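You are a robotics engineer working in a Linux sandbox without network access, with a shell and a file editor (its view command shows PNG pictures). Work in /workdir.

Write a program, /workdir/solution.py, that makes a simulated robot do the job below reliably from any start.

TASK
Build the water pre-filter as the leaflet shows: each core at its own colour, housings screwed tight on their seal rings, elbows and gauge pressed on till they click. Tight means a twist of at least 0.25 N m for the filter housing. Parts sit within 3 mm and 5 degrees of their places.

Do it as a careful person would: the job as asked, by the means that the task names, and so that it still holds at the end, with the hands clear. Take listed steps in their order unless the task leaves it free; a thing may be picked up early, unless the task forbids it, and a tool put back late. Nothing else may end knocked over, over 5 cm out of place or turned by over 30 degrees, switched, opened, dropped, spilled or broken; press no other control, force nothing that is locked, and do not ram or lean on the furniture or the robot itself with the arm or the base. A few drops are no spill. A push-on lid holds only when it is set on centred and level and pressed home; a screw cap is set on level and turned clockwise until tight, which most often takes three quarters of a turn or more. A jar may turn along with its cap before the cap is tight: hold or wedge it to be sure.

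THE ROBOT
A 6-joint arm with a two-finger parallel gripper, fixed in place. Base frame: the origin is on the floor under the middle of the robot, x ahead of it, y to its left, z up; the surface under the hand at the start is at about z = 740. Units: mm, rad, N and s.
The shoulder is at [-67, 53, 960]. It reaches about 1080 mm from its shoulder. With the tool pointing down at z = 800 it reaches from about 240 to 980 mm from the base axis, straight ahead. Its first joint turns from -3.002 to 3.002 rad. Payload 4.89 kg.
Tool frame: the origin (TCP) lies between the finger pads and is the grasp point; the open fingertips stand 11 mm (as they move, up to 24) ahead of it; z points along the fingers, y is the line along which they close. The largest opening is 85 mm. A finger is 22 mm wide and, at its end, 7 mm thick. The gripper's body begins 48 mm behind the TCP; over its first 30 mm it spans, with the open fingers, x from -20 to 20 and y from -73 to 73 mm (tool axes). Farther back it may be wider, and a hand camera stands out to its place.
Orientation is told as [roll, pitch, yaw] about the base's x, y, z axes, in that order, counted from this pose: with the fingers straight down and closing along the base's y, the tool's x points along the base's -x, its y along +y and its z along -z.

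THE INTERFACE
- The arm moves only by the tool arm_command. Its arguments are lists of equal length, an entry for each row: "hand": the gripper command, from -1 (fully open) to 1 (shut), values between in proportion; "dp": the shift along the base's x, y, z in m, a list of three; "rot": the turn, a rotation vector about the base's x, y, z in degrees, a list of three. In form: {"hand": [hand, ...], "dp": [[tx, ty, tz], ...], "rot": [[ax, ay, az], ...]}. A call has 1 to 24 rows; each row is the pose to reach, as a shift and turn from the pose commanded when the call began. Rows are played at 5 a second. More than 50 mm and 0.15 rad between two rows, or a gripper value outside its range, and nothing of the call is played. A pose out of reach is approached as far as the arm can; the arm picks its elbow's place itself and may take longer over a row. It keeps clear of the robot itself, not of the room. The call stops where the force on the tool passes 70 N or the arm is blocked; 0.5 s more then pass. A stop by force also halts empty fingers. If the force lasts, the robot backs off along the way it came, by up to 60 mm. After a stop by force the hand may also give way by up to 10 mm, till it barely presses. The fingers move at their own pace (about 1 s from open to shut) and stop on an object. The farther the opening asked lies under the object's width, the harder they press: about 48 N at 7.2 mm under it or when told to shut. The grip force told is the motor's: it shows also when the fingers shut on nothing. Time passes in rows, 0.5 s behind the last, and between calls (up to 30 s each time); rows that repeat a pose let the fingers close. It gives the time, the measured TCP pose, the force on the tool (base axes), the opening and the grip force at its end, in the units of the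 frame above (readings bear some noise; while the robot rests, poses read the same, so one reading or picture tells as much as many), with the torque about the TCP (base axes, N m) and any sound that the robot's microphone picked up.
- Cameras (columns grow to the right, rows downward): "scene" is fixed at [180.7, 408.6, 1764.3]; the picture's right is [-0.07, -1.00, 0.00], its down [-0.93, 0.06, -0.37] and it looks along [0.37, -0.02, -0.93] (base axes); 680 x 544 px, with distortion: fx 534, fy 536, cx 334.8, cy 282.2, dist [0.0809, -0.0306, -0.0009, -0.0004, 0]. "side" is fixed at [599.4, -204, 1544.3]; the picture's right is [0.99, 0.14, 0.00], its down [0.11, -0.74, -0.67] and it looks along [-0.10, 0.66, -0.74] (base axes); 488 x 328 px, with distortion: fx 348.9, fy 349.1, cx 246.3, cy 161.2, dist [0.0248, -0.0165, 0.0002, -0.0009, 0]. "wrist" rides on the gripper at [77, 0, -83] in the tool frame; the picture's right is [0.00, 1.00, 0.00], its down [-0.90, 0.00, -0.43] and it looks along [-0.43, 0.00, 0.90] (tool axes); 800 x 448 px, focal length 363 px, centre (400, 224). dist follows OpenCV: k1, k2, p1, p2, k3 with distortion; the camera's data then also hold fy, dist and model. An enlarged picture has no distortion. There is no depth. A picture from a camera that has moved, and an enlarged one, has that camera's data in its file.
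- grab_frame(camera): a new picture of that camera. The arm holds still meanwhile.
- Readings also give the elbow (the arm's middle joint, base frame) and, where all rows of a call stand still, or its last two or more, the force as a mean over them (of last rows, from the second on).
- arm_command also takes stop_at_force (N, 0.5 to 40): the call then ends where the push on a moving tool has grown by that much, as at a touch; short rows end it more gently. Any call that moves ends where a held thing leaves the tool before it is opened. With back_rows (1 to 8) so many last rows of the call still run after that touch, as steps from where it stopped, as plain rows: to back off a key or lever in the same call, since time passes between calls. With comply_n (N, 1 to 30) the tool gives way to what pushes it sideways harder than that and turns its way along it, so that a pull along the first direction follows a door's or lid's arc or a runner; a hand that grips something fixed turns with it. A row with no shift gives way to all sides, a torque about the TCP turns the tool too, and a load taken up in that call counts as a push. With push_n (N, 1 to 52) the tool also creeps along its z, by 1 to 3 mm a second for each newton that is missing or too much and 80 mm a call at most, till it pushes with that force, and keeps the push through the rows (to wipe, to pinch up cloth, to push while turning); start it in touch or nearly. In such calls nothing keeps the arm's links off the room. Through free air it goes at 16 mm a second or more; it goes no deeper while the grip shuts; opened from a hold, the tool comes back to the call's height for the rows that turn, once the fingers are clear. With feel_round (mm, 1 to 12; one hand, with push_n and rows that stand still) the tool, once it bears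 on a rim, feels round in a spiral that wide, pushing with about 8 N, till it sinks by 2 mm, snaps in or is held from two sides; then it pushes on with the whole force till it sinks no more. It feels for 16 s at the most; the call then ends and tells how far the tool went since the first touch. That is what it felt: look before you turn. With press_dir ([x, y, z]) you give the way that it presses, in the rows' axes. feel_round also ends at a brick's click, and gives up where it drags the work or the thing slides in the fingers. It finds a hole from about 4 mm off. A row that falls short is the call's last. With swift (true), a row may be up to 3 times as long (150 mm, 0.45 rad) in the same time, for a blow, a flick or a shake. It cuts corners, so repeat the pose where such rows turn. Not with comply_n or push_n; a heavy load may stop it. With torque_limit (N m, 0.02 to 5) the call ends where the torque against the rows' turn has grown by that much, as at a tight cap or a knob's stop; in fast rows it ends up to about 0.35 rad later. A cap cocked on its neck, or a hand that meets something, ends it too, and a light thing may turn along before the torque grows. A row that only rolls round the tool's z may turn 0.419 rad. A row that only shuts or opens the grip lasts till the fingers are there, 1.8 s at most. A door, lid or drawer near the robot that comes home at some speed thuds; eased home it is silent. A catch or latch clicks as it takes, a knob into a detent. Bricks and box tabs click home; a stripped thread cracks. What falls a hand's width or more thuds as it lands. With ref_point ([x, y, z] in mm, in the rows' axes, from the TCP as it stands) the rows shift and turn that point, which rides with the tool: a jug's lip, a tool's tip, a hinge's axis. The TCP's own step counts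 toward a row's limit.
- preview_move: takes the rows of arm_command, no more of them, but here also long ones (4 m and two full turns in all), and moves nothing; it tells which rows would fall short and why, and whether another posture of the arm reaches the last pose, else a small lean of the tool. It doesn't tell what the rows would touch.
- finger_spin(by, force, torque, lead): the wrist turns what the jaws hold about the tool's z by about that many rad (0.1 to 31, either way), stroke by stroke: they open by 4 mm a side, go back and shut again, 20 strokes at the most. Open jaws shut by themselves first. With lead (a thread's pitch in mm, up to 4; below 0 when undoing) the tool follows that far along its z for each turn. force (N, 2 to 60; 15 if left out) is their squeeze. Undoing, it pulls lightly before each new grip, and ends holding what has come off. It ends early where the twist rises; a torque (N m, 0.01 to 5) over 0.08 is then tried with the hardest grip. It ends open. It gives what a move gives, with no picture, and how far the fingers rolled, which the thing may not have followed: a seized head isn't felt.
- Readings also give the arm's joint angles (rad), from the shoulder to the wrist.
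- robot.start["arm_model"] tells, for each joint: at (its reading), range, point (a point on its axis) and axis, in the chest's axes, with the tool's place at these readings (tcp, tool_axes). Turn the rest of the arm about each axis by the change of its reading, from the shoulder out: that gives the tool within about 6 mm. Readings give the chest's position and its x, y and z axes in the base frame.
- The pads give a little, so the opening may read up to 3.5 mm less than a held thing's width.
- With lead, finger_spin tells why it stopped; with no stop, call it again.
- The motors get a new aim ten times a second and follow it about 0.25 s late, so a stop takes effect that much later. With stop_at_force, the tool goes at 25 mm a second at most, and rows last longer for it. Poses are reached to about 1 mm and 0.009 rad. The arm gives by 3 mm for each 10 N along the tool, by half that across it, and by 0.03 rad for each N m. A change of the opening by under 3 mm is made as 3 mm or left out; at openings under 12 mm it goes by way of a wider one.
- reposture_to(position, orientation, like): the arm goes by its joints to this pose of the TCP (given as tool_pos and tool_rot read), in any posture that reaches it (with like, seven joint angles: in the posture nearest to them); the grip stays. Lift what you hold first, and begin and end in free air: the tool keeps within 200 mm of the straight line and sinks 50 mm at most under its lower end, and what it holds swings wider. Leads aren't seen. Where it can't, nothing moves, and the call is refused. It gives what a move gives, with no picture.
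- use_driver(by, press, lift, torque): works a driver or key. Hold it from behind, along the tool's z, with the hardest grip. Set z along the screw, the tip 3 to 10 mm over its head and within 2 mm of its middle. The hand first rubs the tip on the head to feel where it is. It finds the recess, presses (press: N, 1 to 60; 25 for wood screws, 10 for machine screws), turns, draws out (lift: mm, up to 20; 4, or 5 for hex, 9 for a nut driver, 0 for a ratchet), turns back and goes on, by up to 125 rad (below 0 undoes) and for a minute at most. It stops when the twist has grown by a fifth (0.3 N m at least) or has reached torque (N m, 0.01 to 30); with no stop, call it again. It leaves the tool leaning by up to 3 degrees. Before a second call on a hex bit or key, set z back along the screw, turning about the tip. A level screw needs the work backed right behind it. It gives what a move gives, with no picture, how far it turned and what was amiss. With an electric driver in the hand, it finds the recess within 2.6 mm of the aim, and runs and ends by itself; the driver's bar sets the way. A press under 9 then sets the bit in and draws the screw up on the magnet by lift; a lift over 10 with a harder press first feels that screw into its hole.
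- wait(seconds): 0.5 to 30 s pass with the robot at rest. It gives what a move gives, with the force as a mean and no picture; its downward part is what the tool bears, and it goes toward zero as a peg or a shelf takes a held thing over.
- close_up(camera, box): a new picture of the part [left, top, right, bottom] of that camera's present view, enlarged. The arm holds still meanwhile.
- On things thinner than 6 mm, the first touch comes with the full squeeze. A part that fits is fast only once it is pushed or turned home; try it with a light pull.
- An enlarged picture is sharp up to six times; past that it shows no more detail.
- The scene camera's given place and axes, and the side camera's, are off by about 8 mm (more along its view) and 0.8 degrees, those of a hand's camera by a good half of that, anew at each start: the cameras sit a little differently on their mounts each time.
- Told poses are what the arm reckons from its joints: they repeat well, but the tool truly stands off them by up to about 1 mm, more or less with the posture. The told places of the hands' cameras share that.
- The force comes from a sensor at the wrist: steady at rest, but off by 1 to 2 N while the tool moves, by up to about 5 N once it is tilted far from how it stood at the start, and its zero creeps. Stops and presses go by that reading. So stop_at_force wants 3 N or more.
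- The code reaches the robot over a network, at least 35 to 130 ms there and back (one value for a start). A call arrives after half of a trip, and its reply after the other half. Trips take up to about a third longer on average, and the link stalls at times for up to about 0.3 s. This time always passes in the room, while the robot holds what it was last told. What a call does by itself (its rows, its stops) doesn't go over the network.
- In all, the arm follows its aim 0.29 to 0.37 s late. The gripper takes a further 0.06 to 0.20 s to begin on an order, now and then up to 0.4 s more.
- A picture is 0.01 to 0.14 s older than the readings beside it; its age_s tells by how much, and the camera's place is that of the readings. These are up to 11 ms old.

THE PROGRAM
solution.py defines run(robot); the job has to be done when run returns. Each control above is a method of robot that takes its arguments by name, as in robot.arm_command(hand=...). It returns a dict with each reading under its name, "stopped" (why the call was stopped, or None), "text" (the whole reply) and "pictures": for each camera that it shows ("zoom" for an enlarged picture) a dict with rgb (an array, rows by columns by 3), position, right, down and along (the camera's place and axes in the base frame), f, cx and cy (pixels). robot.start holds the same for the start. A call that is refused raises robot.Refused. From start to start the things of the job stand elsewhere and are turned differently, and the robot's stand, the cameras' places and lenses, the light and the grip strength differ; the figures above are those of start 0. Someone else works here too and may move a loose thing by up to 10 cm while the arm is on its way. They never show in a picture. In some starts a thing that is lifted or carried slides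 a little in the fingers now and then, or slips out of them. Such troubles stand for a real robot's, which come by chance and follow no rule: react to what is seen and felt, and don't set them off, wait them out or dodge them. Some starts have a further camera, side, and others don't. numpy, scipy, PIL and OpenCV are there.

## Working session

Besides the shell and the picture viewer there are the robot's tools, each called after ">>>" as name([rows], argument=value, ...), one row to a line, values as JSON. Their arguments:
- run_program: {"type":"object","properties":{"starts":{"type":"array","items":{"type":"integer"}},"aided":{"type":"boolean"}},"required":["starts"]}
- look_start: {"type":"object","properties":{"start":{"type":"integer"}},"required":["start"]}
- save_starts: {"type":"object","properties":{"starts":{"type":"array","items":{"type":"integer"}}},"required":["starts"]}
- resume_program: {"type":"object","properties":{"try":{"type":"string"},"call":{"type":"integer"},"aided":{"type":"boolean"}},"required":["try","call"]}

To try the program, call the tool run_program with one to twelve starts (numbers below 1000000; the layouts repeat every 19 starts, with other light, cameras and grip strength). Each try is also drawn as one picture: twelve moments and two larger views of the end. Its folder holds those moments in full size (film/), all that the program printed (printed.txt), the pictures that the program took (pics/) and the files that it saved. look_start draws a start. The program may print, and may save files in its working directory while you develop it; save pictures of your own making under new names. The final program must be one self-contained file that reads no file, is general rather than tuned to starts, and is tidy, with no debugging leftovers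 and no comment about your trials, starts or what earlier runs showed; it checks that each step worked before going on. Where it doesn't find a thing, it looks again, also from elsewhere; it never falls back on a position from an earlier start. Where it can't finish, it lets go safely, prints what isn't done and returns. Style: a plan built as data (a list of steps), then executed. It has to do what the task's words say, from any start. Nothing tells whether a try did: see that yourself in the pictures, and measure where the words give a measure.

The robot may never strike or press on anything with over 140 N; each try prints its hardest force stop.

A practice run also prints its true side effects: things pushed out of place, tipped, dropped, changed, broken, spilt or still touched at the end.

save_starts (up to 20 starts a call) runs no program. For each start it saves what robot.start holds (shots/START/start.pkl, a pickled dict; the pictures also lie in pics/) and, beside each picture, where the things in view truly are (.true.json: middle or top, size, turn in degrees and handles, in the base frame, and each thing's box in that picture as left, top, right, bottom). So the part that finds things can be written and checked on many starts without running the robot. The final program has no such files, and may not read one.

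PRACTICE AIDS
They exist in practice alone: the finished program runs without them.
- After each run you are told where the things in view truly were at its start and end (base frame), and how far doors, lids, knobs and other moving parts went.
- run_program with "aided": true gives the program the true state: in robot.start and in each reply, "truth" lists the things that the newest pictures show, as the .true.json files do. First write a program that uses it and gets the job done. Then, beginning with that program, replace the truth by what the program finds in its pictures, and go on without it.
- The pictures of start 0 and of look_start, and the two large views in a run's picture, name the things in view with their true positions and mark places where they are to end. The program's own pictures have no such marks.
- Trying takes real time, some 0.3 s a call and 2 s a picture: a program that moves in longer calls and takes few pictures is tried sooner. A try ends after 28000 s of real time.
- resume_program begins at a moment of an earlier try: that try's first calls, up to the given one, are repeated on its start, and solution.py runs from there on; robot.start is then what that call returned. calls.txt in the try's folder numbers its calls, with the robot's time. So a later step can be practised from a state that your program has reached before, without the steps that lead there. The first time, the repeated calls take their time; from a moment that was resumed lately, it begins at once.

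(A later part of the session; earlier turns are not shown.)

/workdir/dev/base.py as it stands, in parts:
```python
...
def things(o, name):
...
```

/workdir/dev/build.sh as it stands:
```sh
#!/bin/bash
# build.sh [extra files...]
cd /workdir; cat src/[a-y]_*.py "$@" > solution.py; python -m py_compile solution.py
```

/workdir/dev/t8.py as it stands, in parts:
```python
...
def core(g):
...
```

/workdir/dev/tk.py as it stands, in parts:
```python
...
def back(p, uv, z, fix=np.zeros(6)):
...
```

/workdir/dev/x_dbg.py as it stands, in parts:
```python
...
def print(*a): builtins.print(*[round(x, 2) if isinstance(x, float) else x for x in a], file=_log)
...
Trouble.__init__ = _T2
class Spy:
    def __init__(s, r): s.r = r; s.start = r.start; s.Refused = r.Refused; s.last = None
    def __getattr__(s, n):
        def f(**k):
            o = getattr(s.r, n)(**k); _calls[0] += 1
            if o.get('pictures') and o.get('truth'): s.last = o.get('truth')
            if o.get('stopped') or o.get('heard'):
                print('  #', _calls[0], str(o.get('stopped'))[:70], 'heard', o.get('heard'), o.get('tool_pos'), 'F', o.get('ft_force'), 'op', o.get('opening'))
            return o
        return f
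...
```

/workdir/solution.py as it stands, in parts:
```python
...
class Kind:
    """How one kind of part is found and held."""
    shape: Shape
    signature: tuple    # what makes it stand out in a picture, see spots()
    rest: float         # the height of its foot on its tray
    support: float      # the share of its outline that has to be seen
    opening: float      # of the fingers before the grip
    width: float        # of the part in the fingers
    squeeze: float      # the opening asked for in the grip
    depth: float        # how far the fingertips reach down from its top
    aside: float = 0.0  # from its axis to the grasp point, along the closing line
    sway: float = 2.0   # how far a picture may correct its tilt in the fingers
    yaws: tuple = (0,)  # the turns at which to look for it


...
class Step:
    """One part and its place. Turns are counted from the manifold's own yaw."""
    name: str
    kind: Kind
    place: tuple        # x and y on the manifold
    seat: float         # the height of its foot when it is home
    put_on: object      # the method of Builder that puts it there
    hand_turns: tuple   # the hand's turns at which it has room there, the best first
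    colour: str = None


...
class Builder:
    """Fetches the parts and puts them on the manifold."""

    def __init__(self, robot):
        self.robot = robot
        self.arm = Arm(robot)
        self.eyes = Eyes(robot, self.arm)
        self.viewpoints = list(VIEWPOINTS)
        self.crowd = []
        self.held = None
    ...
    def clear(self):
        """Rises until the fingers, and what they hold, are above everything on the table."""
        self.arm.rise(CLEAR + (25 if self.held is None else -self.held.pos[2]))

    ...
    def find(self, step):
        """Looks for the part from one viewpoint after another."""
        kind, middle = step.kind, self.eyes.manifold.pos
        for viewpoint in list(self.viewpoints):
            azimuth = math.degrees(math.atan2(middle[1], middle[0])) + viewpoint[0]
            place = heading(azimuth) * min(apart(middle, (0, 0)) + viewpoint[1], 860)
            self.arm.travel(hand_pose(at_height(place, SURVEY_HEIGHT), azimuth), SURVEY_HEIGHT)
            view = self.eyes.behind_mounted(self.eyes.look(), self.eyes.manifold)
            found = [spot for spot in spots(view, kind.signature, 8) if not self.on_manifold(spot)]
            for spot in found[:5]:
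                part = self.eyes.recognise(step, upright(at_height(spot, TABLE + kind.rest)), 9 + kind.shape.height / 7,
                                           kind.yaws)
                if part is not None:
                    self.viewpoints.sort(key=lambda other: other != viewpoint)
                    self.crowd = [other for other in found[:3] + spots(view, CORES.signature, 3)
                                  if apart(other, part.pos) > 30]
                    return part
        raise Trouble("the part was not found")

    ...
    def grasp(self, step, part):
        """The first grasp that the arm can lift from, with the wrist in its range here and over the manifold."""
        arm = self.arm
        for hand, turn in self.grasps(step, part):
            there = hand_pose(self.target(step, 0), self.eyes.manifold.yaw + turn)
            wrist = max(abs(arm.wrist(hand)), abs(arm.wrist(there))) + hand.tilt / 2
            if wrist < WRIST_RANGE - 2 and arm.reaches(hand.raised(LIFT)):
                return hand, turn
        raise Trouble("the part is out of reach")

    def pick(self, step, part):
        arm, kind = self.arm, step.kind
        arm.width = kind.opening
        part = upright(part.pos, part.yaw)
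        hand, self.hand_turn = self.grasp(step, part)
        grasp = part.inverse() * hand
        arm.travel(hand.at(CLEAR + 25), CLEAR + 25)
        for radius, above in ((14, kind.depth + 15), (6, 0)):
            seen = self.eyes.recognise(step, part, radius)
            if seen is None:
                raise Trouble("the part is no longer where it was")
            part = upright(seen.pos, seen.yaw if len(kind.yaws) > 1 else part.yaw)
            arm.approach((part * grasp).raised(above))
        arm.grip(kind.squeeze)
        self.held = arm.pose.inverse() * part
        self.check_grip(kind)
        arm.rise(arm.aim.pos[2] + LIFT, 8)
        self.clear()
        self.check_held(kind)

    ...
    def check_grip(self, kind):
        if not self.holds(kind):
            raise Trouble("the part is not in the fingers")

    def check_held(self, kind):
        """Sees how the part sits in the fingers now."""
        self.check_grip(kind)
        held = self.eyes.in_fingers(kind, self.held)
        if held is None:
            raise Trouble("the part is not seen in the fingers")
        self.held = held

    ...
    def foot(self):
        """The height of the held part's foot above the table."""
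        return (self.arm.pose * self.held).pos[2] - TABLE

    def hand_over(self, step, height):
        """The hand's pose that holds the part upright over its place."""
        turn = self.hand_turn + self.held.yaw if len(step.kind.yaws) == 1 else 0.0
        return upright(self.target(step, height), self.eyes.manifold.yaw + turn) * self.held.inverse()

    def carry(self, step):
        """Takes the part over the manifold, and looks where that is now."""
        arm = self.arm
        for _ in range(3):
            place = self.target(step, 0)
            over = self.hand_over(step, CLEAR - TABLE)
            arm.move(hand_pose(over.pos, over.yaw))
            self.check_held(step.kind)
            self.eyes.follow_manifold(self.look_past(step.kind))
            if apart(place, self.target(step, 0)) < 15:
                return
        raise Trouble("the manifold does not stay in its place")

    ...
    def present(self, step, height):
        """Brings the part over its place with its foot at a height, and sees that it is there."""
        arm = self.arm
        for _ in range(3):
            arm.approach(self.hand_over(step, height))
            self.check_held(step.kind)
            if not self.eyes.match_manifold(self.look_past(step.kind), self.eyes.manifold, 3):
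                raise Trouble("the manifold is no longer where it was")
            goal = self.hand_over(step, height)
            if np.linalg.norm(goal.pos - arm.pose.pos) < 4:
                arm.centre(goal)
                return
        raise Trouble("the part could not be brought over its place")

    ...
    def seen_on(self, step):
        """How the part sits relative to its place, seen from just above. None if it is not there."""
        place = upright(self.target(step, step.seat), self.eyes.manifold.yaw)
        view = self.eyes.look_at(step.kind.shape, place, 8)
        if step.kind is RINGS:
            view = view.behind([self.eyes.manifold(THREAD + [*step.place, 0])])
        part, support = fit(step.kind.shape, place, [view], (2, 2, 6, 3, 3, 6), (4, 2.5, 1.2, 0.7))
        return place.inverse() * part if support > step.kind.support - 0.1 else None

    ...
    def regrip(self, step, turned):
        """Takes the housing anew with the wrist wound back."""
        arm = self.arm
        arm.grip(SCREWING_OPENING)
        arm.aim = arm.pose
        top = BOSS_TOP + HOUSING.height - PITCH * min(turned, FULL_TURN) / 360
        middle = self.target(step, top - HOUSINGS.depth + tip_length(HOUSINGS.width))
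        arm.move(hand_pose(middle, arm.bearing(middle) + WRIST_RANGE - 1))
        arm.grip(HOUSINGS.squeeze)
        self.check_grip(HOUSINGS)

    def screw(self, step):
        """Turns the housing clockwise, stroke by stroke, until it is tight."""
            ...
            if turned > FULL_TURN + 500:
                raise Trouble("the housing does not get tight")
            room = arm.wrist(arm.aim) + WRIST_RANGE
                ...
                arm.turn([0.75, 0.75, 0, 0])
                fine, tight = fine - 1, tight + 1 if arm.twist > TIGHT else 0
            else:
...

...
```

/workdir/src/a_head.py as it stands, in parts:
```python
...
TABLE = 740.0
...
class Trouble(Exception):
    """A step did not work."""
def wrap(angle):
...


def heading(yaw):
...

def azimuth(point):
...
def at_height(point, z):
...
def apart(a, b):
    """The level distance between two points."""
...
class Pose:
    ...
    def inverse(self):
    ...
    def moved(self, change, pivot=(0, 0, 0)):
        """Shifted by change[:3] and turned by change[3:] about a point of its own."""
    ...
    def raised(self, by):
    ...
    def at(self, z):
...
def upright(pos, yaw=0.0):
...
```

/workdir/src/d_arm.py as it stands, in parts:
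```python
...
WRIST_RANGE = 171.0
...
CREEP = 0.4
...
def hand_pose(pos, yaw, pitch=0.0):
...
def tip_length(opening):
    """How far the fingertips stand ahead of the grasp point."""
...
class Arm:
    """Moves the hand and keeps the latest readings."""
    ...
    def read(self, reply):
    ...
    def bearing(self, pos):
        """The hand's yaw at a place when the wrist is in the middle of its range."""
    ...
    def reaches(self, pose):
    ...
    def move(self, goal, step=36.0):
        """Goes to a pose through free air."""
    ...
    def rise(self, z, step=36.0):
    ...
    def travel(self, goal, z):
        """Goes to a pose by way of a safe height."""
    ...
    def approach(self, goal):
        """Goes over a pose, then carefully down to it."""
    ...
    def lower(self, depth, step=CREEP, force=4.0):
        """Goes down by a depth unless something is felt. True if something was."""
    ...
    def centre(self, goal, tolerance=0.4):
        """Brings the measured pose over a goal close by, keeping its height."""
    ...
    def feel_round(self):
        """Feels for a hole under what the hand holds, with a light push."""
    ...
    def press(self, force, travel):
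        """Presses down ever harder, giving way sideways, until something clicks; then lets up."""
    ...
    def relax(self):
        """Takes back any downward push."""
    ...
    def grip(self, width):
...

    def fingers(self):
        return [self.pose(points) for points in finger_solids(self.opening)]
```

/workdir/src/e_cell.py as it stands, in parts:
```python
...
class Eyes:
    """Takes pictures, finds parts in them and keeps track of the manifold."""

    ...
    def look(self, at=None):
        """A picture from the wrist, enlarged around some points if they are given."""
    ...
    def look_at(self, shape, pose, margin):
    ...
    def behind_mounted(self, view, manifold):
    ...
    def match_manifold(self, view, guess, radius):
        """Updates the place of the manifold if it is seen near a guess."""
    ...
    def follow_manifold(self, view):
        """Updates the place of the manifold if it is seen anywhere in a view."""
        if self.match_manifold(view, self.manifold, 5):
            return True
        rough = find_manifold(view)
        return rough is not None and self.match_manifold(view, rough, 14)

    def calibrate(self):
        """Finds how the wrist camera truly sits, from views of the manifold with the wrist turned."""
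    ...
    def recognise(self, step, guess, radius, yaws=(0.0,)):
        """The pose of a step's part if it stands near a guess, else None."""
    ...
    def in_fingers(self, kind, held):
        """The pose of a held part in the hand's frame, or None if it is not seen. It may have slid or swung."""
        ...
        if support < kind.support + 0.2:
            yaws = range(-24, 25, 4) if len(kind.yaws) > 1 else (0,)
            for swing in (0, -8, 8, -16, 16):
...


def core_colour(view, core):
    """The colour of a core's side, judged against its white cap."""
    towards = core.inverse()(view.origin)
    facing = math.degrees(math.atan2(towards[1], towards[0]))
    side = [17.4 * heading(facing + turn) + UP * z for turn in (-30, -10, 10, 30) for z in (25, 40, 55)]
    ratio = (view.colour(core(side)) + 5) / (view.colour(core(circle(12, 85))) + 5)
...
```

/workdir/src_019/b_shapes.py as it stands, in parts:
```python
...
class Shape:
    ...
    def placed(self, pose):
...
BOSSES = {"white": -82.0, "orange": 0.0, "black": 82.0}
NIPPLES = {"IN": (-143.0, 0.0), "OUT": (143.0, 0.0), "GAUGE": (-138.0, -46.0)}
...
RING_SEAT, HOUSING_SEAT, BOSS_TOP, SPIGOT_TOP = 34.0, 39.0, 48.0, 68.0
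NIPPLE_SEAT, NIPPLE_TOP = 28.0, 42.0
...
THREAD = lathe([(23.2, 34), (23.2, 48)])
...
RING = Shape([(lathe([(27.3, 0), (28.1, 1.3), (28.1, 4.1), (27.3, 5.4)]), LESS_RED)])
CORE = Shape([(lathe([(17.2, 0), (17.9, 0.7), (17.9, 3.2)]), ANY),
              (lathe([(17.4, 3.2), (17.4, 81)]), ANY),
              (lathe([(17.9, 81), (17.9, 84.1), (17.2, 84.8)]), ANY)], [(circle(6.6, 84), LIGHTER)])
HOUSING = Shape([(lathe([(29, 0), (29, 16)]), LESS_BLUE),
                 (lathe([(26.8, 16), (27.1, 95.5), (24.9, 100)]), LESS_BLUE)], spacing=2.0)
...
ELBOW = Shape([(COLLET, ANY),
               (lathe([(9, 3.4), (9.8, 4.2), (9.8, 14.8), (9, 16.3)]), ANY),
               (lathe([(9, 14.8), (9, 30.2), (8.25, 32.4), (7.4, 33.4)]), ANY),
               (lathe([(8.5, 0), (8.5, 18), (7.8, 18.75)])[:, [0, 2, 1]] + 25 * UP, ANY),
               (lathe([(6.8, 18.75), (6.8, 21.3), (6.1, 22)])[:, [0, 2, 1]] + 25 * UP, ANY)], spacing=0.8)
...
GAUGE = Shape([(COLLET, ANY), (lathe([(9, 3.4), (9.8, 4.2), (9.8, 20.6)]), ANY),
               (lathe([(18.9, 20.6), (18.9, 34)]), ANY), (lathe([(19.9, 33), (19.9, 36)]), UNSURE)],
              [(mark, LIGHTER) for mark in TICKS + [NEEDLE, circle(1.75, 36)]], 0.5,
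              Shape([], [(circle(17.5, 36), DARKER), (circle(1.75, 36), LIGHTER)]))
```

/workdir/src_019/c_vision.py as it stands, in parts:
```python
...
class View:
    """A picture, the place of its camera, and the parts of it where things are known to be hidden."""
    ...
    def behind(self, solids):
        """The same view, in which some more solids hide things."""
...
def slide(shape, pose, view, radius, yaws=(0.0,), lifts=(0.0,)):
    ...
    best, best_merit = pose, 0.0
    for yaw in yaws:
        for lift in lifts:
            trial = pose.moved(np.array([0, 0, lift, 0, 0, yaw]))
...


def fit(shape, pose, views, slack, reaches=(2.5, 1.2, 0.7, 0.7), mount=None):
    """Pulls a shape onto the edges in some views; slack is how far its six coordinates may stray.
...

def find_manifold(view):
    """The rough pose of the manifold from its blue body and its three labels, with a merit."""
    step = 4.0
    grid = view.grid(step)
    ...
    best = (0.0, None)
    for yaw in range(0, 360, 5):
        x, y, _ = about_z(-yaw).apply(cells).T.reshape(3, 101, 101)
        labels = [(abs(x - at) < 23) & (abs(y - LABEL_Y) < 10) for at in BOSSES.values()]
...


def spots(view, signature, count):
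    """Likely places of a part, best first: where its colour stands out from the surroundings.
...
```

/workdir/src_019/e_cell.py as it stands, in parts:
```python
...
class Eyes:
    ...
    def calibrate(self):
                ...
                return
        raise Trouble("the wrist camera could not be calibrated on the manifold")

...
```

```bash
cd /workdir; python - <<'EOF'
def sub(path, old, new):
    s = open(path).read()
    assert s.count(old) == 1, (path, old, s.count(old))
    open(path, 'w').write(s.replace(old, new))
sub('src/c_vision.py', '''def find_manifold(view):
    """The rough pose of the manifold from its blue body and its three labels, with a merit."""
''', '''def find_manifold(views, last=None):
    """The rough pose of the manifold in the view that shows it best, or None. It is turned much like the last."""
    yaws = range(0, 360, 5) if last is None else last.yaw + np.arange(-60, 61, 5)
    merit, pose = max((likeliest_manifold(view, yaws) for view in views), key=lambda found: found[0])
    return pose if merit > 0.35 else None


def likeliest_manifold(view, yaws):
    """The merit and the pose of the best match for the manifold's blue body and its three labels."""
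''')
sub('src/c_vision.py', '''    for yaw in range(0, 360, 5):
        x, y, _''', '''    for yaw in yaws:
        x, y, _''')
sub('src/e_cell.py', '''        rough = find_manifold(view)
        return rough''', '''        rough = find_manifold([view], self.manifold)
        return rough''')
sub('src/e_cell.py', '''            rough = find_manifold(view)
''', '''            rough = find_manifold([view])
''')
sub('src/e_cell.py', '''    towards = core.inverse()(view.origin)
    facing = math.degrees(math.atan2(towards[1], towards[0]))
''', '''    facing = azimuth(core.inverse()(view.origin))
''')
EOF
cat > src/f_job.py <<'EOF'


# ---------------------------------------------------------------------------- parts and steps

@dataclass
class Kind:
    """How one kind of part is found and held."""
    shape: Shape
    signature: tuple    # what makes it stand out in a picture, see spots()
    rest: float         # the height of its foot on its tray
    support: float      # the share of its outline that has to be seen
    opening: float      # of the fingers before the grip
    width: float        # of the part in the fingers
    squeeze: float      # the opening asked for in the grip
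    depth: float        # how far the fingertips reach down from its top
    pusher: float = 0.0  # the opening at which the fingertips bear on its top
    aside: float = 0.0  # from its axis to the grasp point, along the closing line
    sway: float = 2.0   # how far a picture may correct its tilt in the fingers
    yaws: tuple = (0,)  # the turns at which to look for it

    @property
    def is_fitting(self):
        """Fittings face a certain way, and click home."""
        return len(self.yaws) > 1


RINGS = Kind(RING, (redness, [(26, 14)], [([(12, 14), (36, 14)], 0.6)], 0.03),
             rest=12, support=0.7, opening=18, width=6, squeeze=0, depth=3.4, pusher=49.5, aside=24.8)
CORES = Kind(CORE, (whiteness, [(10, 89), (14, 89)], [([(2, 89)], 0.5), ([(25, 89)], 0.6)], 0.04),
             rest=4, support=0.7, opening=56, width=36, squeeze=32, depth=30, pusher=18)
HOUSINGS = Kind(HOUSING, (tint, [(18, 15), (18, 50), (18, 90)], [([(38, 15), (38, 90)], 0.55), ([(70, 50)], 0.75)], 0.02),
                rest=4, support=0.45, opening=76, width=56, squeeze=50, depth=24, sway=0.1)
ELBOWS = Kind(ELBOW, (whiteness, [(5, 30)], [([(26, 30)], 0.85)], 0.1),
              rest=4, support=0.75, opening=45, width=28, squeeze=0, depth=15, aside=5, yaws=range(0, 360, 12))
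GAUGES = Kind(GAUGE, (whiteness, [(7, 40), (12, 40)], [([(24, 40)], 0.85)], 0.1),
              rest=4, support=0.65, opening=55, width=38, squeeze=0, depth=15, pusher=24, yaws=range(0, 360, 4))


@dataclass
class Step:
    """One part and its place. Turns are counted from the manifold's own yaw."""
    name: str
    kind: Kind
    place: tuple        # x and y on the manifold
    seat: float         # the height of its foot when it is home
    put_on: object      # the method of Builder that sets it there and lets go
    finish: object      # the method of Builder that makes sure that it is home
    hand_turns: tuple   # the hand's turns at which it has room there, the best first
    colour: str = None


@dataclass
class Progress:
    """How far the present step has got."""
    source: Pose = None     # where the part was taken from
    hand_turn: float = 0.0  # the hand's turn over the manifold
    delivered: bool = False
    turned: float = 0.0     # how far a housing has been screwed,
    sunk: float = 0.0       # and how far it has gone down meanwhile
    bad_yaws: list = field(default_factory=list)    # the hand's yaws in grasps that failed


# ---------------------------------------------------------------------------- building

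CLEAR = TABLE + 160.0
SURVEY_HEIGHT = TABLE + 340.0
LIFT = 40.0
ATTEMPTS = 6
CLICK_FORCE = 56.0
TIGHT = 0.6
PITCH = 3.0
FULL_TURN = 360 * (BOSS_TOP - HOUSING_SEAT) / PITCH
SCREWING_OPENING = 68.0
# Places to look from, as azimuth and radius relative to the manifold.
VIEWPOINTS = ((24, 70), (-24, 70), (22, -60), (-22, -60), (0, -120), (36, 20), (-32, -20), (24, 170), (-22, 150))


class Builder:
    """Fetches the parts and puts them on the manifold."""

    def __init__(self, robot):
        self.start_views = [View(picture) for picture in robot.start["pictures"].values()]
        self.arm = Arm(robot)
        self.eyes = Eyes(self.arm, robot.start["pictures"]["wrist"])
        self.viewpoints = list(VIEWPOINTS)
        self.crowd = []     # tall things near the part that was found last
        self.held = None    # the pose of the held part in the hand's frame
        self.progress = Progress()

    def prepare(self):
        """Finds the manifold, and calibrates the wrist camera on it."""
        self.eyes.manifold = find_manifold(self.start_views)
        for _ in range(ATTEMPTS):
            if self.eyes.manifold is not None and self.eyes.calibrate():
                return
            self.search_manifold(None)
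        raise Trouble("the wrist camera could not be calibrated on the manifold")

    def do(self, step):
        """Carries out one step, and takes it up again where something went wrong."""
        self.progress, self.arm.clicked = Progress(), False
        for attempt in range(ATTEMPTS):
            try:
                if attempt:
                    self.recover(step, afresh=attempt % 2 == 0)
                if not self.progress.delivered:
                    if self.held is None:
                        self.pick(step, self.find(step))
                    self.carry(step)
                    step.put_on(self, step)
                    self.progress.delivered = True
                step.finish(self, step)
                self.clear()
                self.eyes.mounted += step.kind.shape.placed(upright((*step.place, step.seat)))
                return
            except Trouble:
                if attempt == ATTEMPTS - 1:
                    raise

    def recover(self, step, afresh):
        """Gets the hand clear, and finds out where the part is: in the fingers, in its place or elsewhere."""
        self.let_go(keep=self.holds(step.kind) and not afresh)
        self.viewpoints.append(self.viewpoints.pop(0))
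        if self.progress.delivered:
            self.go_over(lambda: self.pushing_hand(step, 0).at(CLEAR + 25))
            self.progress.delivered = self.arm.clicked or self.progress.turned > 0 or self.seen_on(step) is not None

    def let_go(self, keep=False):
        """Clears the hand from the work. A held part, unless it is kept, goes back to where it was."""
        arm = self.arm
        arm.relax()
        if self.held is not None and arm.grips() and not arm.clicked:
            self.clear()
            if keep:
                return
            arm.approach(self.progress.source.raised(25) * self.held.inverse())
            arm.lower(45)
        self.release(max(arm.width, arm.opening + 10))
        self.clear()

    def clear(self):
        """Rises until the fingers, and what they hold, are above everything on the table."""
        self.arm.rise(CLEAR + (25 if self.held is None else -self.held.pos[2]))

    def target(self, step, height):
        return self.eyes.manifold((*step.place, height))

    # ------------------------------------------------------------------------ finding

    def survey(self, bearing, radius):
        """A picture from high above the table."""
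        height = SURVEY_HEIGHT - (0 if self.held is None else self.held.pos[2])
        self.arm.travel(hand_pose(at_height(radius * heading(bearing), height), bearing), height)
        return self.eyes.look()

    def search_manifold(self, last):
        """Looks for the manifold from high up: first in the direction of the hand, then to either side."""
        ahead = azimuth(self.arm.pose.pos)
        for turn in (0, -25, 25, -50, 50, -75):
            rough = find_manifold([self.survey(ahead + turn, 550)], last)
            if rough is not None:
                self.eyes.manifold = rough
                return
        raise Trouble("the manifold was not found")

    def on_manifold(self, point):
        x, y, _ = self.eyes.manifold.inverse()(point)
        return abs(x) < 165 and abs(y + 11) < 60

    def find(self, step):
        """Looks for the part from one viewpoint after another."""
        kind, middle = step.kind, self.eyes.manifold.pos
        for viewpoint in list(self.viewpoints):
            view = self.survey(azimuth(middle) + viewpoint[0], min(apart(middle, (0, 0)) + viewpoint[1], 860))
            self.eyes.follow_manifold(view)
            view = self.eyes.behind_mounted(view, self.eyes.manifold)
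            found = [spot for spot in spots(view, kind.signature, 8) if not self.on_manifold(spot)]
            for spot in found[:5]:
                guess = upright(at_height(spot, TABLE + kind.rest))
                part = self.eyes.recognise(step, guess, 9 + kind.shape.height / 7, kind.yaws)
                if part is not None:
                    self.viewpoints.sort(key=lambda other: other != viewpoint)
                    self.crowd = [other for other in found[:3] + spots(view, CORES.signature, 3)
                                  if apart(other, part.pos) > 30]
                    return part
        raise Trouble("the part was not found")

    # ------------------------------------------------------------------------ picking

    def room(self, hand, kind):
        """How well a grasp keeps the camera and the fingers away from tall things, and the wrist unturned."""
        others = self.crowd + [self.eyes.manifold((x, 0, 0)) for x in BOSSES.values()]
        finger = kind.opening / 2 + 7
        probes = [(-80, 0, 90), (60, 0, 90), (0, finger, 50), (0, -finger, 50)]
        spare = min(apart(hand((x, y, 0)), other) - need for x, y, need in probes for other in others)
        return min(spare, 0) - 0.1 * abs(self.arm.wrist(hand))

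    def grasps(self, step, part):
        """Possible grasps of a part, the best first, as the hand's pose and its later turn over the manifold."""
        kind = step.kind
        z = part.pos[2] + kind.shape.height - kind.depth + tip_length(kind.width)
        if kind.is_fitting:
            for turn in step.hand_turns:
                skew = math.radians(abs(wrap(2 * turn)) / 2)
                aside = (19 * math.cos(skew) + 8.5 * math.sin(skew) - 9) / 2 * np.sign(math.cos(math.radians(turn)))
                yaw = part.yaw + turn
                yield hand_pose(at_height(part.pos + aside * (kind is ELBOWS) * heading(yaw + 90), z), yaw), turn
            return
        for pitch in range(0, -30, -3):
            hands = [hand_pose(at_height(part.pos + kind.aside * heading(yaw + 90), z), yaw, pitch)
                     for yaw in self.arm.bearing(part.pos) + np.arange(-120, 121, 15)]
            for hand in sorted(hands, key=lambda hand: -self.room(hand, kind)):
                for turn in step.hand_turns:
                    yield hand, turn

    def grasp(self, step, part):
        """The first grasp that the arm can lift from, with the wrist in its range here and over the manifold."""
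        arm = self.arm
        for bad_yaws in (self.progress.bad_yaws, []):
            for hand, turn in self.grasps(step, part):
                there = hand_pose(self.target(step, 0), self.eyes.manifold.yaw + turn)
                wrist = max(abs(arm.wrist(hand)), abs(arm.wrist(there))) + hand.tilt / 2
                fresh = all(abs(wrap(hand.yaw - yaw)) > 17 for yaw in bad_yaws)
                if fresh and wrist < WRIST_RANGE - 2 and arm.reaches(hand.raised(LIFT)):
                    return hand, turn
        raise Trouble("the part is out of reach")

    def pick(self, step, part):
        """Closes in on a part, looking at it anew on the way, and lifts it."""
        arm, kind = self.arm, step.kind
        arm.width = kind.opening
        part = upright(part.pos, part.yaw)
        hand, self.progress.hand_turn = self.grasp(step, part)
        grasp = part.inverse() * hand
        arm.travel(hand.at(CLEAR + 25), CLEAR + 25)
        for radius, above in ((14, kind.depth + 15), (6, 0)):
            seen = self.eyes.recognise(step, part, radius)
            if seen is None:
                raise Trouble("the part is no longer where it was")
            self.progress.bad_yaws.append(hand.yaw)
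            part = upright(seen.pos, seen.yaw if kind.is_fitting else part.yaw)
            arm.approach((part * grasp).raised(above))
        arm.grip(kind.squeeze)
        self.progress.source, self.held = part, arm.pose.inverse() * part
        self.check_grip(kind)
        arm.rise(arm.aim.pos[2] + LIFT, 8)
        self.clear()
        self.check_held(kind)

    def holds(self, kind):
        return self.arm.grips() and abs(self.arm.opening - kind.width) < 3.6

    def check_grip(self, kind):
        if not self.holds(kind):
            raise Trouble("the part is not in the fingers")

    def check_held(self, kind):
        """Sees how the part sits in the fingers now."""
        self.check_grip(kind)
        held = self.eyes.in_fingers(kind, self.held)
        if held is None:
            raise Trouble("the part is not seen in the fingers")
        self.held = held

    # ------------------------------------------------------------------------ placing

    def foot(self):
        """The height of the held part's foot above the table."""
        return (self.arm.pose * self.held).pos[2] - TABLE

    def hand_over(self, step, height):
        """The hand's pose that holds the part upright over its place."""
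        turn = 0.0 if step.kind.is_fitting else self.progress.hand_turn + self.held.yaw
        return upright(self.target(step, height), self.eyes.manifold.yaw + turn) * self.held.inverse()

    def look_past(self, kind):
        """A picture in which the held part is known to hide things."""
        view = self.eyes.look()
        return view if self.held is None else view.behind(kind.shape.placed(self.arm.pose * self.held))

    def go_over(self, hand, kind=None):
        """Goes to a pose of the hand that depends on the manifold, and follows the manifold if it has moved."""
        for _ in range(4):
            goal = hand()
            self.arm.travel(hand_pose(goal.pos, goal.yaw), min(goal.pos[2], self.arm.aim.pos[2]))
            if self.held is not None:
                self.check_held(kind)
            if not self.eyes.follow_manifold(self.look_past(kind)):
                self.search_manifold(self.eyes.manifold)
            elif apart(goal.pos, hand().pos) < 15:
                return
        raise Trouble("the manifold does not stay in its place")

    def carry(self, step):
        self.go_over(lambda: self.hand_over(step, CLEAR - TABLE), step.kind)

    def present(self, step, height):
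        """Brings the part over its place with its foot at a height, and sees that it is there."""
        arm = self.arm
        for _ in range(3):
            arm.approach(self.hand_over(step, height))
            self.check_held(step.kind)
            if not self.eyes.match_manifold(self.look_past(step.kind), self.eyes.manifold, 3):
                raise Trouble("the manifold is no longer where it was")
            goal = self.hand_over(step, height)
            if np.linalg.norm(goal.pos - arm.pose.pos) < 4:
                arm.centre(goal)
                return
        raise Trouble("the part could not be brought over its place")

    def slide_on(self, step):
        """Lowers the held part over its peg until it bears on its seat; it feels round where it catches."""
        for _ in range(4):
            self.arm.lower(self.foot() - step.seat + 4)
            if self.foot() < step.seat + 4.5 or self.arm.clicked:
                return
            self.arm.feel_round()
        raise Trouble("the part does not slide onto its peg")

    def release(self, opening):
        self.arm.grip(opening)
        self.held = None

    def put_ring(self, step):
        arm = self.arm
        self.present(step, BOSS_TOP + 7)
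        arm.lower(arm.pose.pos[2] - tip_length(0) - (TABLE + BOSS_TOP + 1.3))
        self.release(10)

    def put_core(self, step):
        self.present(step, SPIGOT_TOP + 6)
        self.slide_on(step)
        self.release(50)

    def put_housing(self, step):
        self.present(step, BOSS_TOP + 8)
        if not self.arm.lower(self.foot() - BOSS_TOP + 6) or self.foot() > BOSS_TOP + 5:
            raise Trouble("the housing does not meet its thread")
        self.release(SCREWING_OPENING)

    def put_fitting(self, step):
        self.present(step, NIPPLE_TOP + 7)
        self.slide_on(step)
        self.arm.press(CLICK_FORCE, 7)
        self.release(step.kind.opening)

    # ------------------------------------------------------------------------ finishing

    def pushing_hand(self, step, above):
        """The hand's pose with its fingertips over the top of the seated part."""
        height = step.seat + step.kind.shape.height + tip_length(step.kind.pusher) + above
        return hand_pose(self.target(step, height), self.eyes.manifold.yaw + self.progress.hand_turn)

    def seen_on(self, step):
        """How the part sits relative to its place, seen from just above. None if it is not there."""
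        eyes, shape = self.eyes, step.kind.shape
        seat = upright((*step.place, step.seat))
        self.arm.rise(self.pushing_hand(step, 35).pos[2], 10)
        eyes.match_manifold(eyes.look().behind(shape.placed(eyes.manifold * seat)), eyes.manifold, 5)
        place = eyes.manifold * seat
        view = eyes.look_at(shape, place, 12)
        if step.kind is RINGS:
            view = view.behind([eyes.manifold(THREAD + [*step.place, 0])])
        for lift in (0, 6, 12):
            part, support = fit(shape, place.raised(lift), [view], (2, 2, 6, 3, 3, 6), (4, 2.5, 1.2, 0.7))
            if support > step.kind.support - 0.1:
                return place.inverse() * part
        return None

    def is_home(self, step, part):
        if step.kind.is_fitting:
            return self.arm.clicked and (part is None or abs(part.yaw) < 5)
        return part is not None and np.linalg.norm(part.pos) < 3 and part.tilt < 5

    def settle(self, step):
        """Checks that the part is home, and presses it down with the fingertips if it is not."""
        arm = self.arm
        part = self.seen_on(step)
        if part is not None and not self.is_home(step, part):
            above = max(part.pos[2], 0) + part.tilt / 2 + 5
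            arm.grip(step.kind.pusher)
            arm.approach(self.pushing_hand(step, above))
            arm.lower(above + 2, CREEP / 2)
            if step.kind.is_fitting:
                arm.press(CLICK_FORCE, 7)
            part = self.seen_on(step)
        if not self.is_home(step, part):
            raise Trouble("the part does not sit home")

    def regrip(self, step):
        """Takes the housing anew with the wrist wound back."""
        arm = self.arm
        arm.grip(SCREWING_OPENING)
        arm.aim = arm.pose
        top = BOSS_TOP + HOUSING.height - PITCH * min(self.progress.turned, FULL_TURN) / 360
        middle = self.target(step, top - HOUSINGS.depth + tip_length(HOUSINGS.width))
        hand = hand_pose(middle, arm.bearing(middle) + WRIST_RANGE - 1)
        if arm.pose.pos[2] > middle[2] + 15:
            arm.approach(hand)
        arm.move(hand)
        arm.grip(HOUSINGS.squeeze)
        self.check_grip(HOUSINGS)

    def screw(self, step):
        """Turns the housing clockwise, stroke by stroke: briskly at first, and by degrees when it gets tight."""
        arm, progress = self.arm, self.progress
        fine, tight = 0, 0
        self.regrip(step)
        while tight < 2:
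            if progress.turned > FULL_TURN + 720:
                raise Trouble("the housing does not get tight")
            room, brisk = arm.wrist(arm.aim) + WRIST_RANGE, FULL_TURN - 100 - progress.turned
            if room < 12:
                self.regrip(step)
                continue
            before = arm.pose
            if fine:
                arm.turn([0.75, 0.75, 0, 0])
                fine, tight = fine - 1, tight + arm.twist // TIGHT if arm.twist > TIGHT else 0
            else:
                pace, room = (20, min(room, brisk)) if brisk > 25 else (5, room)
                count = min(math.ceil(room / pace), 24)
                if arm.turn([min(room / count, pace)] * count, push_n=8, torque_limit=0.3):
                    fine = 20
            progress.turned += arm.wrist(before) - arm.wrist(arm.pose)
            progress.sunk += before.pos[2] - arm.pose.pos[2]
        arm.grip(SCREWING_OPENING)
        arm.aim = arm.pose
        if progress.sunk < BOSS_TOP - HOUSING_SEAT - 3:
            raise Trouble("the housing binds before it is down")
EOF
cat > src/g_plan.py <<'EOF'


# ---------------------------------------------------------------------------- the plan

LABEL_SIDE = (90, 65, 115)
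PLAN = (
    [Step(f"seal ring at the {colour} label", RINGS, (x, 0), RING_SEAT, Builder.put_ring, Builder.settle, LABEL_SIDE)
     for colour, x in BOSSES.items()]
    + [Step(f"{colour} core", CORES, (x, 0), BOSS_TOP, Builder.put_core, Builder.settle, LABEL_SIDE, colour)
       for colour, x in BOSSES.items()]
    + [Step(f"housing over the {colour} core", HOUSINGS, (x, 0), HOUSING_SEAT, Builder.put_housing, Builder.screw,
            LABEL_SIDE) for colour, x in BOSSES.items()]
    + [Step(name, kind, NIPPLES[port], NIPPLE_SEAT, Builder.put_fitting, Builder.settle, hand_turns)
       for name, kind, port, hand_turns in (("elbow at IN", ELBOWS, "IN", (0, 20, -20)),
                                            ("elbow at OUT", ELBOWS, "OUT", (180, 160, 200)),
                                            ("pressure gauge", GAUGES, "GAUGE", (65, 85, 45)))])


def run(robot):
    builder = Builder(robot)
    to_do = list(PLAN)
    try:
        builder.prepare()
        while to_do:
            builder.do(to_do[0])
            print("Done:", to_do.pop(0).name)
    except Trouble as trouble:
        print(f"Stopped, as {trouble}. Not done: {', '.join(step.name for step in to_do)}.")
    try:
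        builder.let_go()
        builder.arm.rise(SURVEY_HEIGHT)
    except Trouble as trouble:
        print(f"The hand is not clear, as {trouble}.")
EOF
python - <<'EOF'
def sub(path, old, new):
    s = open(path).read()
    assert s.count(old) == 1, (path, old, s.count(old))
    open(path, 'w').write(s.replace(old, new))
sub('/workdir/src/d_arm.py', '''    def fingers(self):''', '''    def grips(self):
        return self.opening > 2.4 and self.squeeze > 3

    def fingers(self):''')
sub('/workdir/src/e_cell.py', "if len(kind.yaws) > 1 else", "if kind.is_fitting else")
sub('/workdir/dev/x_dbg.py', '''class Spy:''', '''_so = Builder.seen_on
def _so2(self, step):
    p = _so(self, step); print('  on', p and (p.pos, round(p.tilt, 1), round(p.yaw, 1)), 'click', self.arm.clicked); return p
Builder.seen_on = _so2
_rl = Builder.release
def _rl2(self, o):
    if self.held is not None: print('  release foot', self.foot(), 'F', self.arm.force)
    _rl(self, o)
Builder.release = _rl2
_tn = Arm.turn
def _tn2(self, a, **k):
    r = _tn(self, a, **k); p = _B[0].progress; print('screw', p.turned, p.sunk, 'before; now', self.twist, self.force); return r
Arm.turn = _tn2
_sc = Builder.screw
def _sc2(self, step):
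    _sc(self, step); print('  screwed', self.progress.turned, self.progress.sunk)
for _s in PLAN:
    if _s.finish is _sc: _s.finish = _sc2
class Spy:''')
EOF
dev/build.sh dev/x_dbg.py; echo ok
```

```text
ok
```

```bash
cd /workdir; python - <<'EOF'
def sub(path, old, new):
    s = open(path).read()
    assert s.count(old) == 1, (path, old, s.count(old))
    open(path, 'w').write(s.replace(old, new))
sub('src/e_cell.py', '''        if self.match_manifold(view, self.manifold, 5):
            return True
        rough = find_manifold([view], self.manifold)
        return rough is not None and self.match_manifold(view, rough, 14)
''', '''        return self.match_manifold(view, self.manifold, 5) or self.find_manifold_moved(view, 0)

    def find_manifold_moved(self, view, distance):
        """Updates the place of the manifold if it is seen at least some distance from where it was."""
        rough = find_manifold([view], self.manifold)
        moved = rough is not None and apart(rough.pos, self.manifold.pos) >= distance
        return moved and self.match_manifold(view, rough, 14)
''')
sub('src/f_job.py', '''            self.eyes.follow_manifold(view)
            view = self.eyes.behind''', '''            self.eyes.find_manifold_moved(view, 12)
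            view = self.eyes.behind''')
sub('src/f_job.py', '''            self.arm.travel(hand_pose(goal.pos, goal.yaw), min(goal.pos[2], self.arm.aim.pos[2]))
''', '''            self.arm.move(hand_pose(goal.pos, goal.yaw))
''')
sub('src/f_job.py', '''        while tight < 2:
''', '''        while tight < 2 and not (tight and arm.twist > 1.5 * TIGHT):
''')
sub('src/f_job.py', "tight + arm.twist // TIGHT if", "tight + 1 if")
sub('src/f_job.py', "self.release(max(arm.width, arm.opening + 10))", "self.release(arm.opening + 10 if arm.grips() else arm.width)")
EOF
dev/build.sh dev/x_dbg.py; cat > dev/dg.sh <<'EOF'
#!/bin/bash
# digest of runs
cd /workdir
for d in runs/$1*; do echo "#### $d $(tail -1 $d/calls.txt | cut -c1-40)"; python - "$d" <<'PY'
import sys, re
out = []
for l in open(sys.argv[1] + '/log.txt'):
    l = l.rstrip()
    if l.startswith('   f') or l.startswith('screw') or l.startswith('  held') or l.startswith('Done'): continue
    if l.startswith('=='):
        out.append('\n' + ' '.join(l.split()[1:-4])[:22] + ' c' + l.split()[-1] + ':'); continue
    if l.startswith('  #'):
        if 'changed by as much' in l and 'heard None' in l: out.append('t'); continue
        if 'torque grew' in l and 'heard None' in l: out.append('q'); continue
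        if 'None heard snap' in l: out.append('snap' + l.split('F')[1].split(']')[0].split(',')[-1]); continue
    l = re.sub(r'array|[\(\)]| F \[.*\]$| click False', '', l) if not l.startswith('  #') else l
    out.append(re.sub(r'\s+', ' ', l).strip().replace('release foot', 'rel'))
print(' '.join(out).strip())
PY
done
EOF
chmod +x dev/dg.sh
```

```text
(no output)
```

>>> run_program(starts=[40,48,52])

```text
start 40: the program ran to its end; ended at 1174 s after 568 calls; force stops 0; side effects: none; picture: runs/020_start40/film.png
truly, at the start (base frame, mm): filter manifold middle [513.0, 553.0, 774.0], turned -167.0 degrees; seal ring middle [224.0, 789.0, 754.0], turned -49.0 degrees; white filter core middle [315.0, 867.0, 786.0], turned -49.0 degrees; seal ring middle [273.0, 732.0, 754.0], turned -49.0 degrees; orange filter core middle [364.0, 811.0, 786.0], turned -49.0 degrees; seal ring middle [322.0, 675.0, 754.0], turned -49.0 degrees; black filter core middle [413.0, 754.0, 786.0], turned -49.0 degrees; filter housing middle [756.0, 399.0, 794.0], turned -44.0 degrees; filter housing middle [862.0, 400.0, 794.0], turned -44.0 degrees; filter housing middle [863.0, 294.0, 794.0], turned -44.0 degrees; elbow fitting middle [760.0, 275.0, 761.0], turned -44.0 degrees; elbow fitting middle [803.0, 233.0, 761.0], turned -44.0 degrees; pressure gauge middle [708.0, 329.0, 762.0], turned -44.0 degrees
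truly, at the end (base frame, mm): filter manifold middle [514.0, 553.0, 774.0], turned -167.0 degrees; seal ring middle [516.0, 542.0, 776.0], turned 153.0 degrees; white filter core middle [596.0, 560.0, 831.0], turned 171.0 degrees; seal ring middle [436.0, 524.0, 776.0], turned 178.0 degrees; orange filter core middle [516.0, 543.0, 830.0], turned 174.0 degrees; seal ring middle [596.0, 561.0, 776.0], turned 56.0 degrees; black filter core middle [436.0, 525.0, 830.0], turned 176.0 degrees; filter housing middle [436.0, 524.0, 829.0], turned -104.0 degrees; filter housing middle [516.0, 542.0, 829.0], turned 169.0 degrees; filter housing middle [596.0, 560.0, 829.0], turned -140.0 degrees; elbow fitting middle [378.0, 506.0, 785.0], turned -168.0 degrees; elbow fitting middle [657.0, 569.0, 785.0], turned -168.0 degrees; pressure gauge middle [641.0, 617.0, 786.0], turned -168.0 degrees; pre-filter leaflet middle [777.0, 803.0, 873.0], turned -45.0 degrees

start 48: the program ran to its end; ended at 1082 s after 551 calls; force stops 0; side effects: none; picture: runs/020_start48/film.png
truly, at the start (base frame, mm): filter manifold middle [475.0, 478.0, 774.0], turned 34.0 degrees; seal ring middle [204.0, 745.0, 754.0], turned -46.0 degrees; white filter core middle [291.0, 828.0, 786.0], turned -46.0 degrees; seal ring middle [256.0, 691.0, 754.0], turned -46.0 degrees; orange filter core middle [342.0, 774.0, 786.0], turned -46.0 degrees; seal ring middle [307.0, 637.0, 754.0], turned -46.0 degrees; black filter core middle [394.0, 719.0, 786.0], turned -46.0 degrees; filter housing middle [714.0, 382.0, 794.0], turned -45.0 degrees; filter housing middle [820.0, 382.0, 794.0], turned -45.0 degrees; filter housing middle [820.0, 276.0, 794.0], turned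 -45.0 degrees; elbow fitting middle [717.0, 258.0, 761.0], turned -45.0 degrees; elbow fitting middle [760.0, 215.0, 761.0], turned -45.0 degrees; pressure gauge middle [666.0, 313.0, 762.0], turned -45.0 degrees
truly, at the end (base frame, mm): filter manifold middle [473.0, 474.0, 774.0], turned 35.0 degrees; seal ring middle [467.0, 484.0, 776.0], turned 6.0 degrees; white filter core middle [400.0, 436.0, 830.0], turned 15.0 degrees; seal ring middle [534.0, 530.0, 776.0], turned -18.0 degrees; orange filter core middle [467.0, 483.0, 830.0], turned 17.0 degrees; seal ring middle [400.0, 437.0, 776.0], turned -103.0 degrees; black filter core middle [534.0, 530.0, 830.0], turned 17.0 degrees; filter housing middle [534.0, 530.0, 829.0], turned 53.0 degrees; filter housing middle [399.0, 436.0, 829.0], turned 26.0 degrees; filter housing middle [467.0, 483.0, 829.0], turned 65.0 degrees; elbow fitting middle [582.0, 568.0, 785.0], turned 34.0 degrees; elbow fitting middle [347.0, 405.0, 785.0], turned 35.0 degrees; pressure gauge middle [380.0, 366.0, 786.0], turned 35.0 degrees

start 52: the program ran to its end; ended at 1000 s after 460 calls; force stops 0; side effects: none; picture: runs/020_start52/film.png
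truly, at the start (base frame, mm): filter manifold middle [519.0, 474.0, 774.0], turned -170.0 degrees; seal ring middle [255.0, 721.0, 754.0], turned -29.0 degrees; white filter core middle [312.0, 827.0, 786.0], turned -29.0 degrees; seal ring middle [321.0, 685.0, 754.0], turned -29.0 degrees; orange filter core middle [378.0, 791.0, 786.0], turned -29.0 degrees; seal ring middle [386.0, 649.0, 754.0], turned -29.0 degrees; black filter core middle [444.0, 755.0, 786.0], turned -29.0 degrees; filter housing middle [785.0, 382.0, 794.0], turned -45.0 degrees; filter housing middle [891.0, 382.0, 794.0], turned -45.0 degrees; filter housing middle [891.0, 276.0, 794.0], turned -45.0 degrees; elbow fitting middle [788.0, 258.0, 761.0], turned -45.0 degrees; elbow fitting middle [831.0, 215.0, 761.0], turned -45.0 degrees; pressure gauge middle [737.0, 313.0, 762.0], turned -45.0 degrees; filter core tray middle [368.0, 773.0, 748.0], turned -29.0 degrees
truly, at the end (base frame, mm): filter manifold middle [520.0, 474.0, 774.0], turned -170.0 degrees; seal ring middle [441.0, 449.0, 776.0], turned 85.0 degrees; white filter core middle [603.0, 478.0, 830.0], turned 172.0 degrees; seal ring middle [522.0, 463.0, 776.0], turned -162.0 degrees; orange filter core middle [522.0, 463.0, 830.0], turned -152.0 degrees; seal ring middle [602.0, 477.0, 776.0], turned -167.0 degrees; black filter core middle [441.0, 449.0, 830.0], turned -161.0 degrees; filter housing middle [786.0, 380.0, 794.0], turned -38.0 degrees; filter housing middle [522.0, 463.0, 829.0], turned -162.0 degrees; filter housing middle [603.0, 477.0, 829.0], turned -141.0 degrees; elbow fitting middle [788.0, 258.0, 761.0], turned -45.0 degrees; elbow fitting middle [831.0, 215.0, 761.0], turned -45.0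 degrees; pressure gauge middle [737.0, 313.0, 762.0], turned -45.0 degrees
```

```bash
cd /workdir; dev/dg.sh 020
```

```text
#### runs/020_start40 568 1174.2 s arm_command
seal ring at the white c9: rel 46.07 on [ 0.18, -0.82, -0.38], 1.3, 0.1 
seal ring at the orang c43: rel 45.68 on [ 0.53, -0.7 , -0.19], 1.3, 0.4 
seal ring at the black c76: # 91 stopped in row 7: the held thing left the tool; the commanded pose is heard None [249.5, 735.5, 818.0] F [0.0, 0.2, -0.6] op 0.0 !! TROUBLE 'the part is not in the fingers', call 93 rel 160.19 rel 46.42 on [ 0.52, -0.71, 0.06], 1.2, 0.2 
white core c126: t rel 47.27 on [-0.09, 0.54, -0.36], 0.0, 2.4 
orange core c169: t rel 46.26 on [-0.16, 0.93, -0.6 ], 1.1, 0.7 
black core c202: rel 46.19 on [-0.38, 1.2 , -0.69], 1.1, -0.6 
housing over the white c236: t rel 47.54 q screwed 1085.46 9.9 
housing over the orang c300: t rel 47.83 q screwed 1086.81 9.2 
housing over the black c371: t rel 46.17 q screwed 1085.2 9.3 
elbow at IN c435: t # 465 stopped in row 12: it sank and bears again, or is held from two sides; heard None [655.8, 567.3, 809.0] F [-0.2, 0.3, 1.8] op 28.0 t snap 19.6 rel 27.22 on [-0.22, 0.02, -0.12], 0.5, -0.1 click True 
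elbow at OUT c480: t snap 32.9 rel 27.3 on [-0.28, -0.1 , -0.14], 0.9, -1.0 click True 
pressure gauge c521: t # 549 stopped in row 12: it sank and bears again, or is held from two sides; heard None [641.5, 618.0, 812.6] F [0.9, 0.2, 1.9] op 35.2 t snap 28.7 rel 27.44 on [-0.03, -0.16, -0.31], 0.3, -0.4 click True
#### runs/020_start48 551 1082.0 s arm_command
seal ring at the white c9: rel 47.15 on [ 0.73, -0.22, 0.15], 0.7, 0.3 
seal ring at the orang c42: rel 46.59 on [ 0.66, -0.06, -0.12], 0.6, 0.3 
seal ring at the black c74: rel 46.59 on [0.51, 0.03, 0.15], 0.7, 0.2 
white core c104: t rel 47.68 on [ 0.03, -0.5 , -0.46], 0.4, -0.3 
orange core c136: t # 165 stopped in row 12: it sank and bears again, or is held from two sides; heard None [467.8, 488.0, 868.0] F [0.1, -0.6, 0.1] op 33.8 t rel 46.26 on [ 0.39, 0.16, -0.52], 0.4, -0.4 
black core c171: t # 199 stopped in row 12: it sank and bears again, or is held from two sides; heard None [537.2, 532.2, 864.3] F [-0.6, -0.4, 1.0] op 34.6 t rel 47.1 on [ 0.34, -0.26, -0.37], 0.4, 1.0 
housing over the white c205: t rel 47.38 q screwed 1102.03 9.9 
housing over the orang c278: t rel 47.32 q screwed 1090.59 9.9 
housing over the black c344: t rel 47.1 q screwed 1102.66 9.3 
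elbow at IN c413: t # 441 stopped in row 12: it sank and bears again, or is held from two sides; heard None [348.4, 406.1, 810.6] F [-1.1, 0.8, 1.2] op 28.1 t snap 39.9 rel 26.39 on [ 0.09, 0.05, -0.08], 0.5, 0.3 click True 
elbow at OUT c458: t # 487 stopped in row 12: it sank and bears again, or is held from two sides; heard None [583.1, 570.7, 811.0] F [0.0, -0.8, 1.4] op 29.3 t snap 30.3 rel 27.29 on [0.29, 0.02, 0.76], 0.9, -1.3 click True 
pressure gauge c503: t # 532 stopped in row 12: it sank and bears again, or is held from two sides; heard None [379.7, 366.3, 817.3] F [-0.6, 0.2, 0.4] op 35.3 t snap 32.5 rel 27.48 on [ 0.18, -0.28, -0.12], 0.7, 0.0 click True
#### runs/020_start52 460 1000.4 s arm_command
seal ring at the white c9: # 24 stopped in row 1: the held thing left the tool; the commanded pose is heard None [230.3, 717.1, 821.4] F [0.2, 0.3, -0.5] op 0.0 !! TROUBLE 'the part is not in the fingers', call 25 rel 160.7 rel 46.61 on [ 0.54, -0.3 , -0.09], 1.2, 0.7 
seal ring at the orang c60: rel 46.5 on [ 0.54, -0.33, -0.08], 1.3, 0.7 
seal ring at the black c94: rel 48.31 on [ 0.32, -0.3 , -0. ], 1.2, 0.6 
white core c126: t rel 46.76 on [-0.49, -0.41, -0.56], 0.2, 1.9 
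orange core c164: rel 46.92 on [-0.72, -0.3 , -0.59], 0.2, -0.0 
black core c196: t rel 47.12 on [-0.68, 0.14, -0.52], 0.2, 0.5 
housing over the white c228: t rel 47.78 q screwed 1087.67 9.5 
housing over the orang c291: t !! TROUBLE 'the housing does not meet its thread', call 323 t !! TROUBLE 'the housing does not meet its thread', call 335 t rel 9.92 t rel 50.18 !! TROUBLE 'the housing does not get tight', call 422 !! TROUBLE 'the housing does not get tight', call 435 !! TROUBLE 'the housing does not get tight', call 446 !! TROUBLE 'the housing does not get tight', call 457 Stopped, as the housing does not get tight. Not done: housing over the orange core, housing over the black core, elbow at IN, elbow at OUT, pressure gauge.
```

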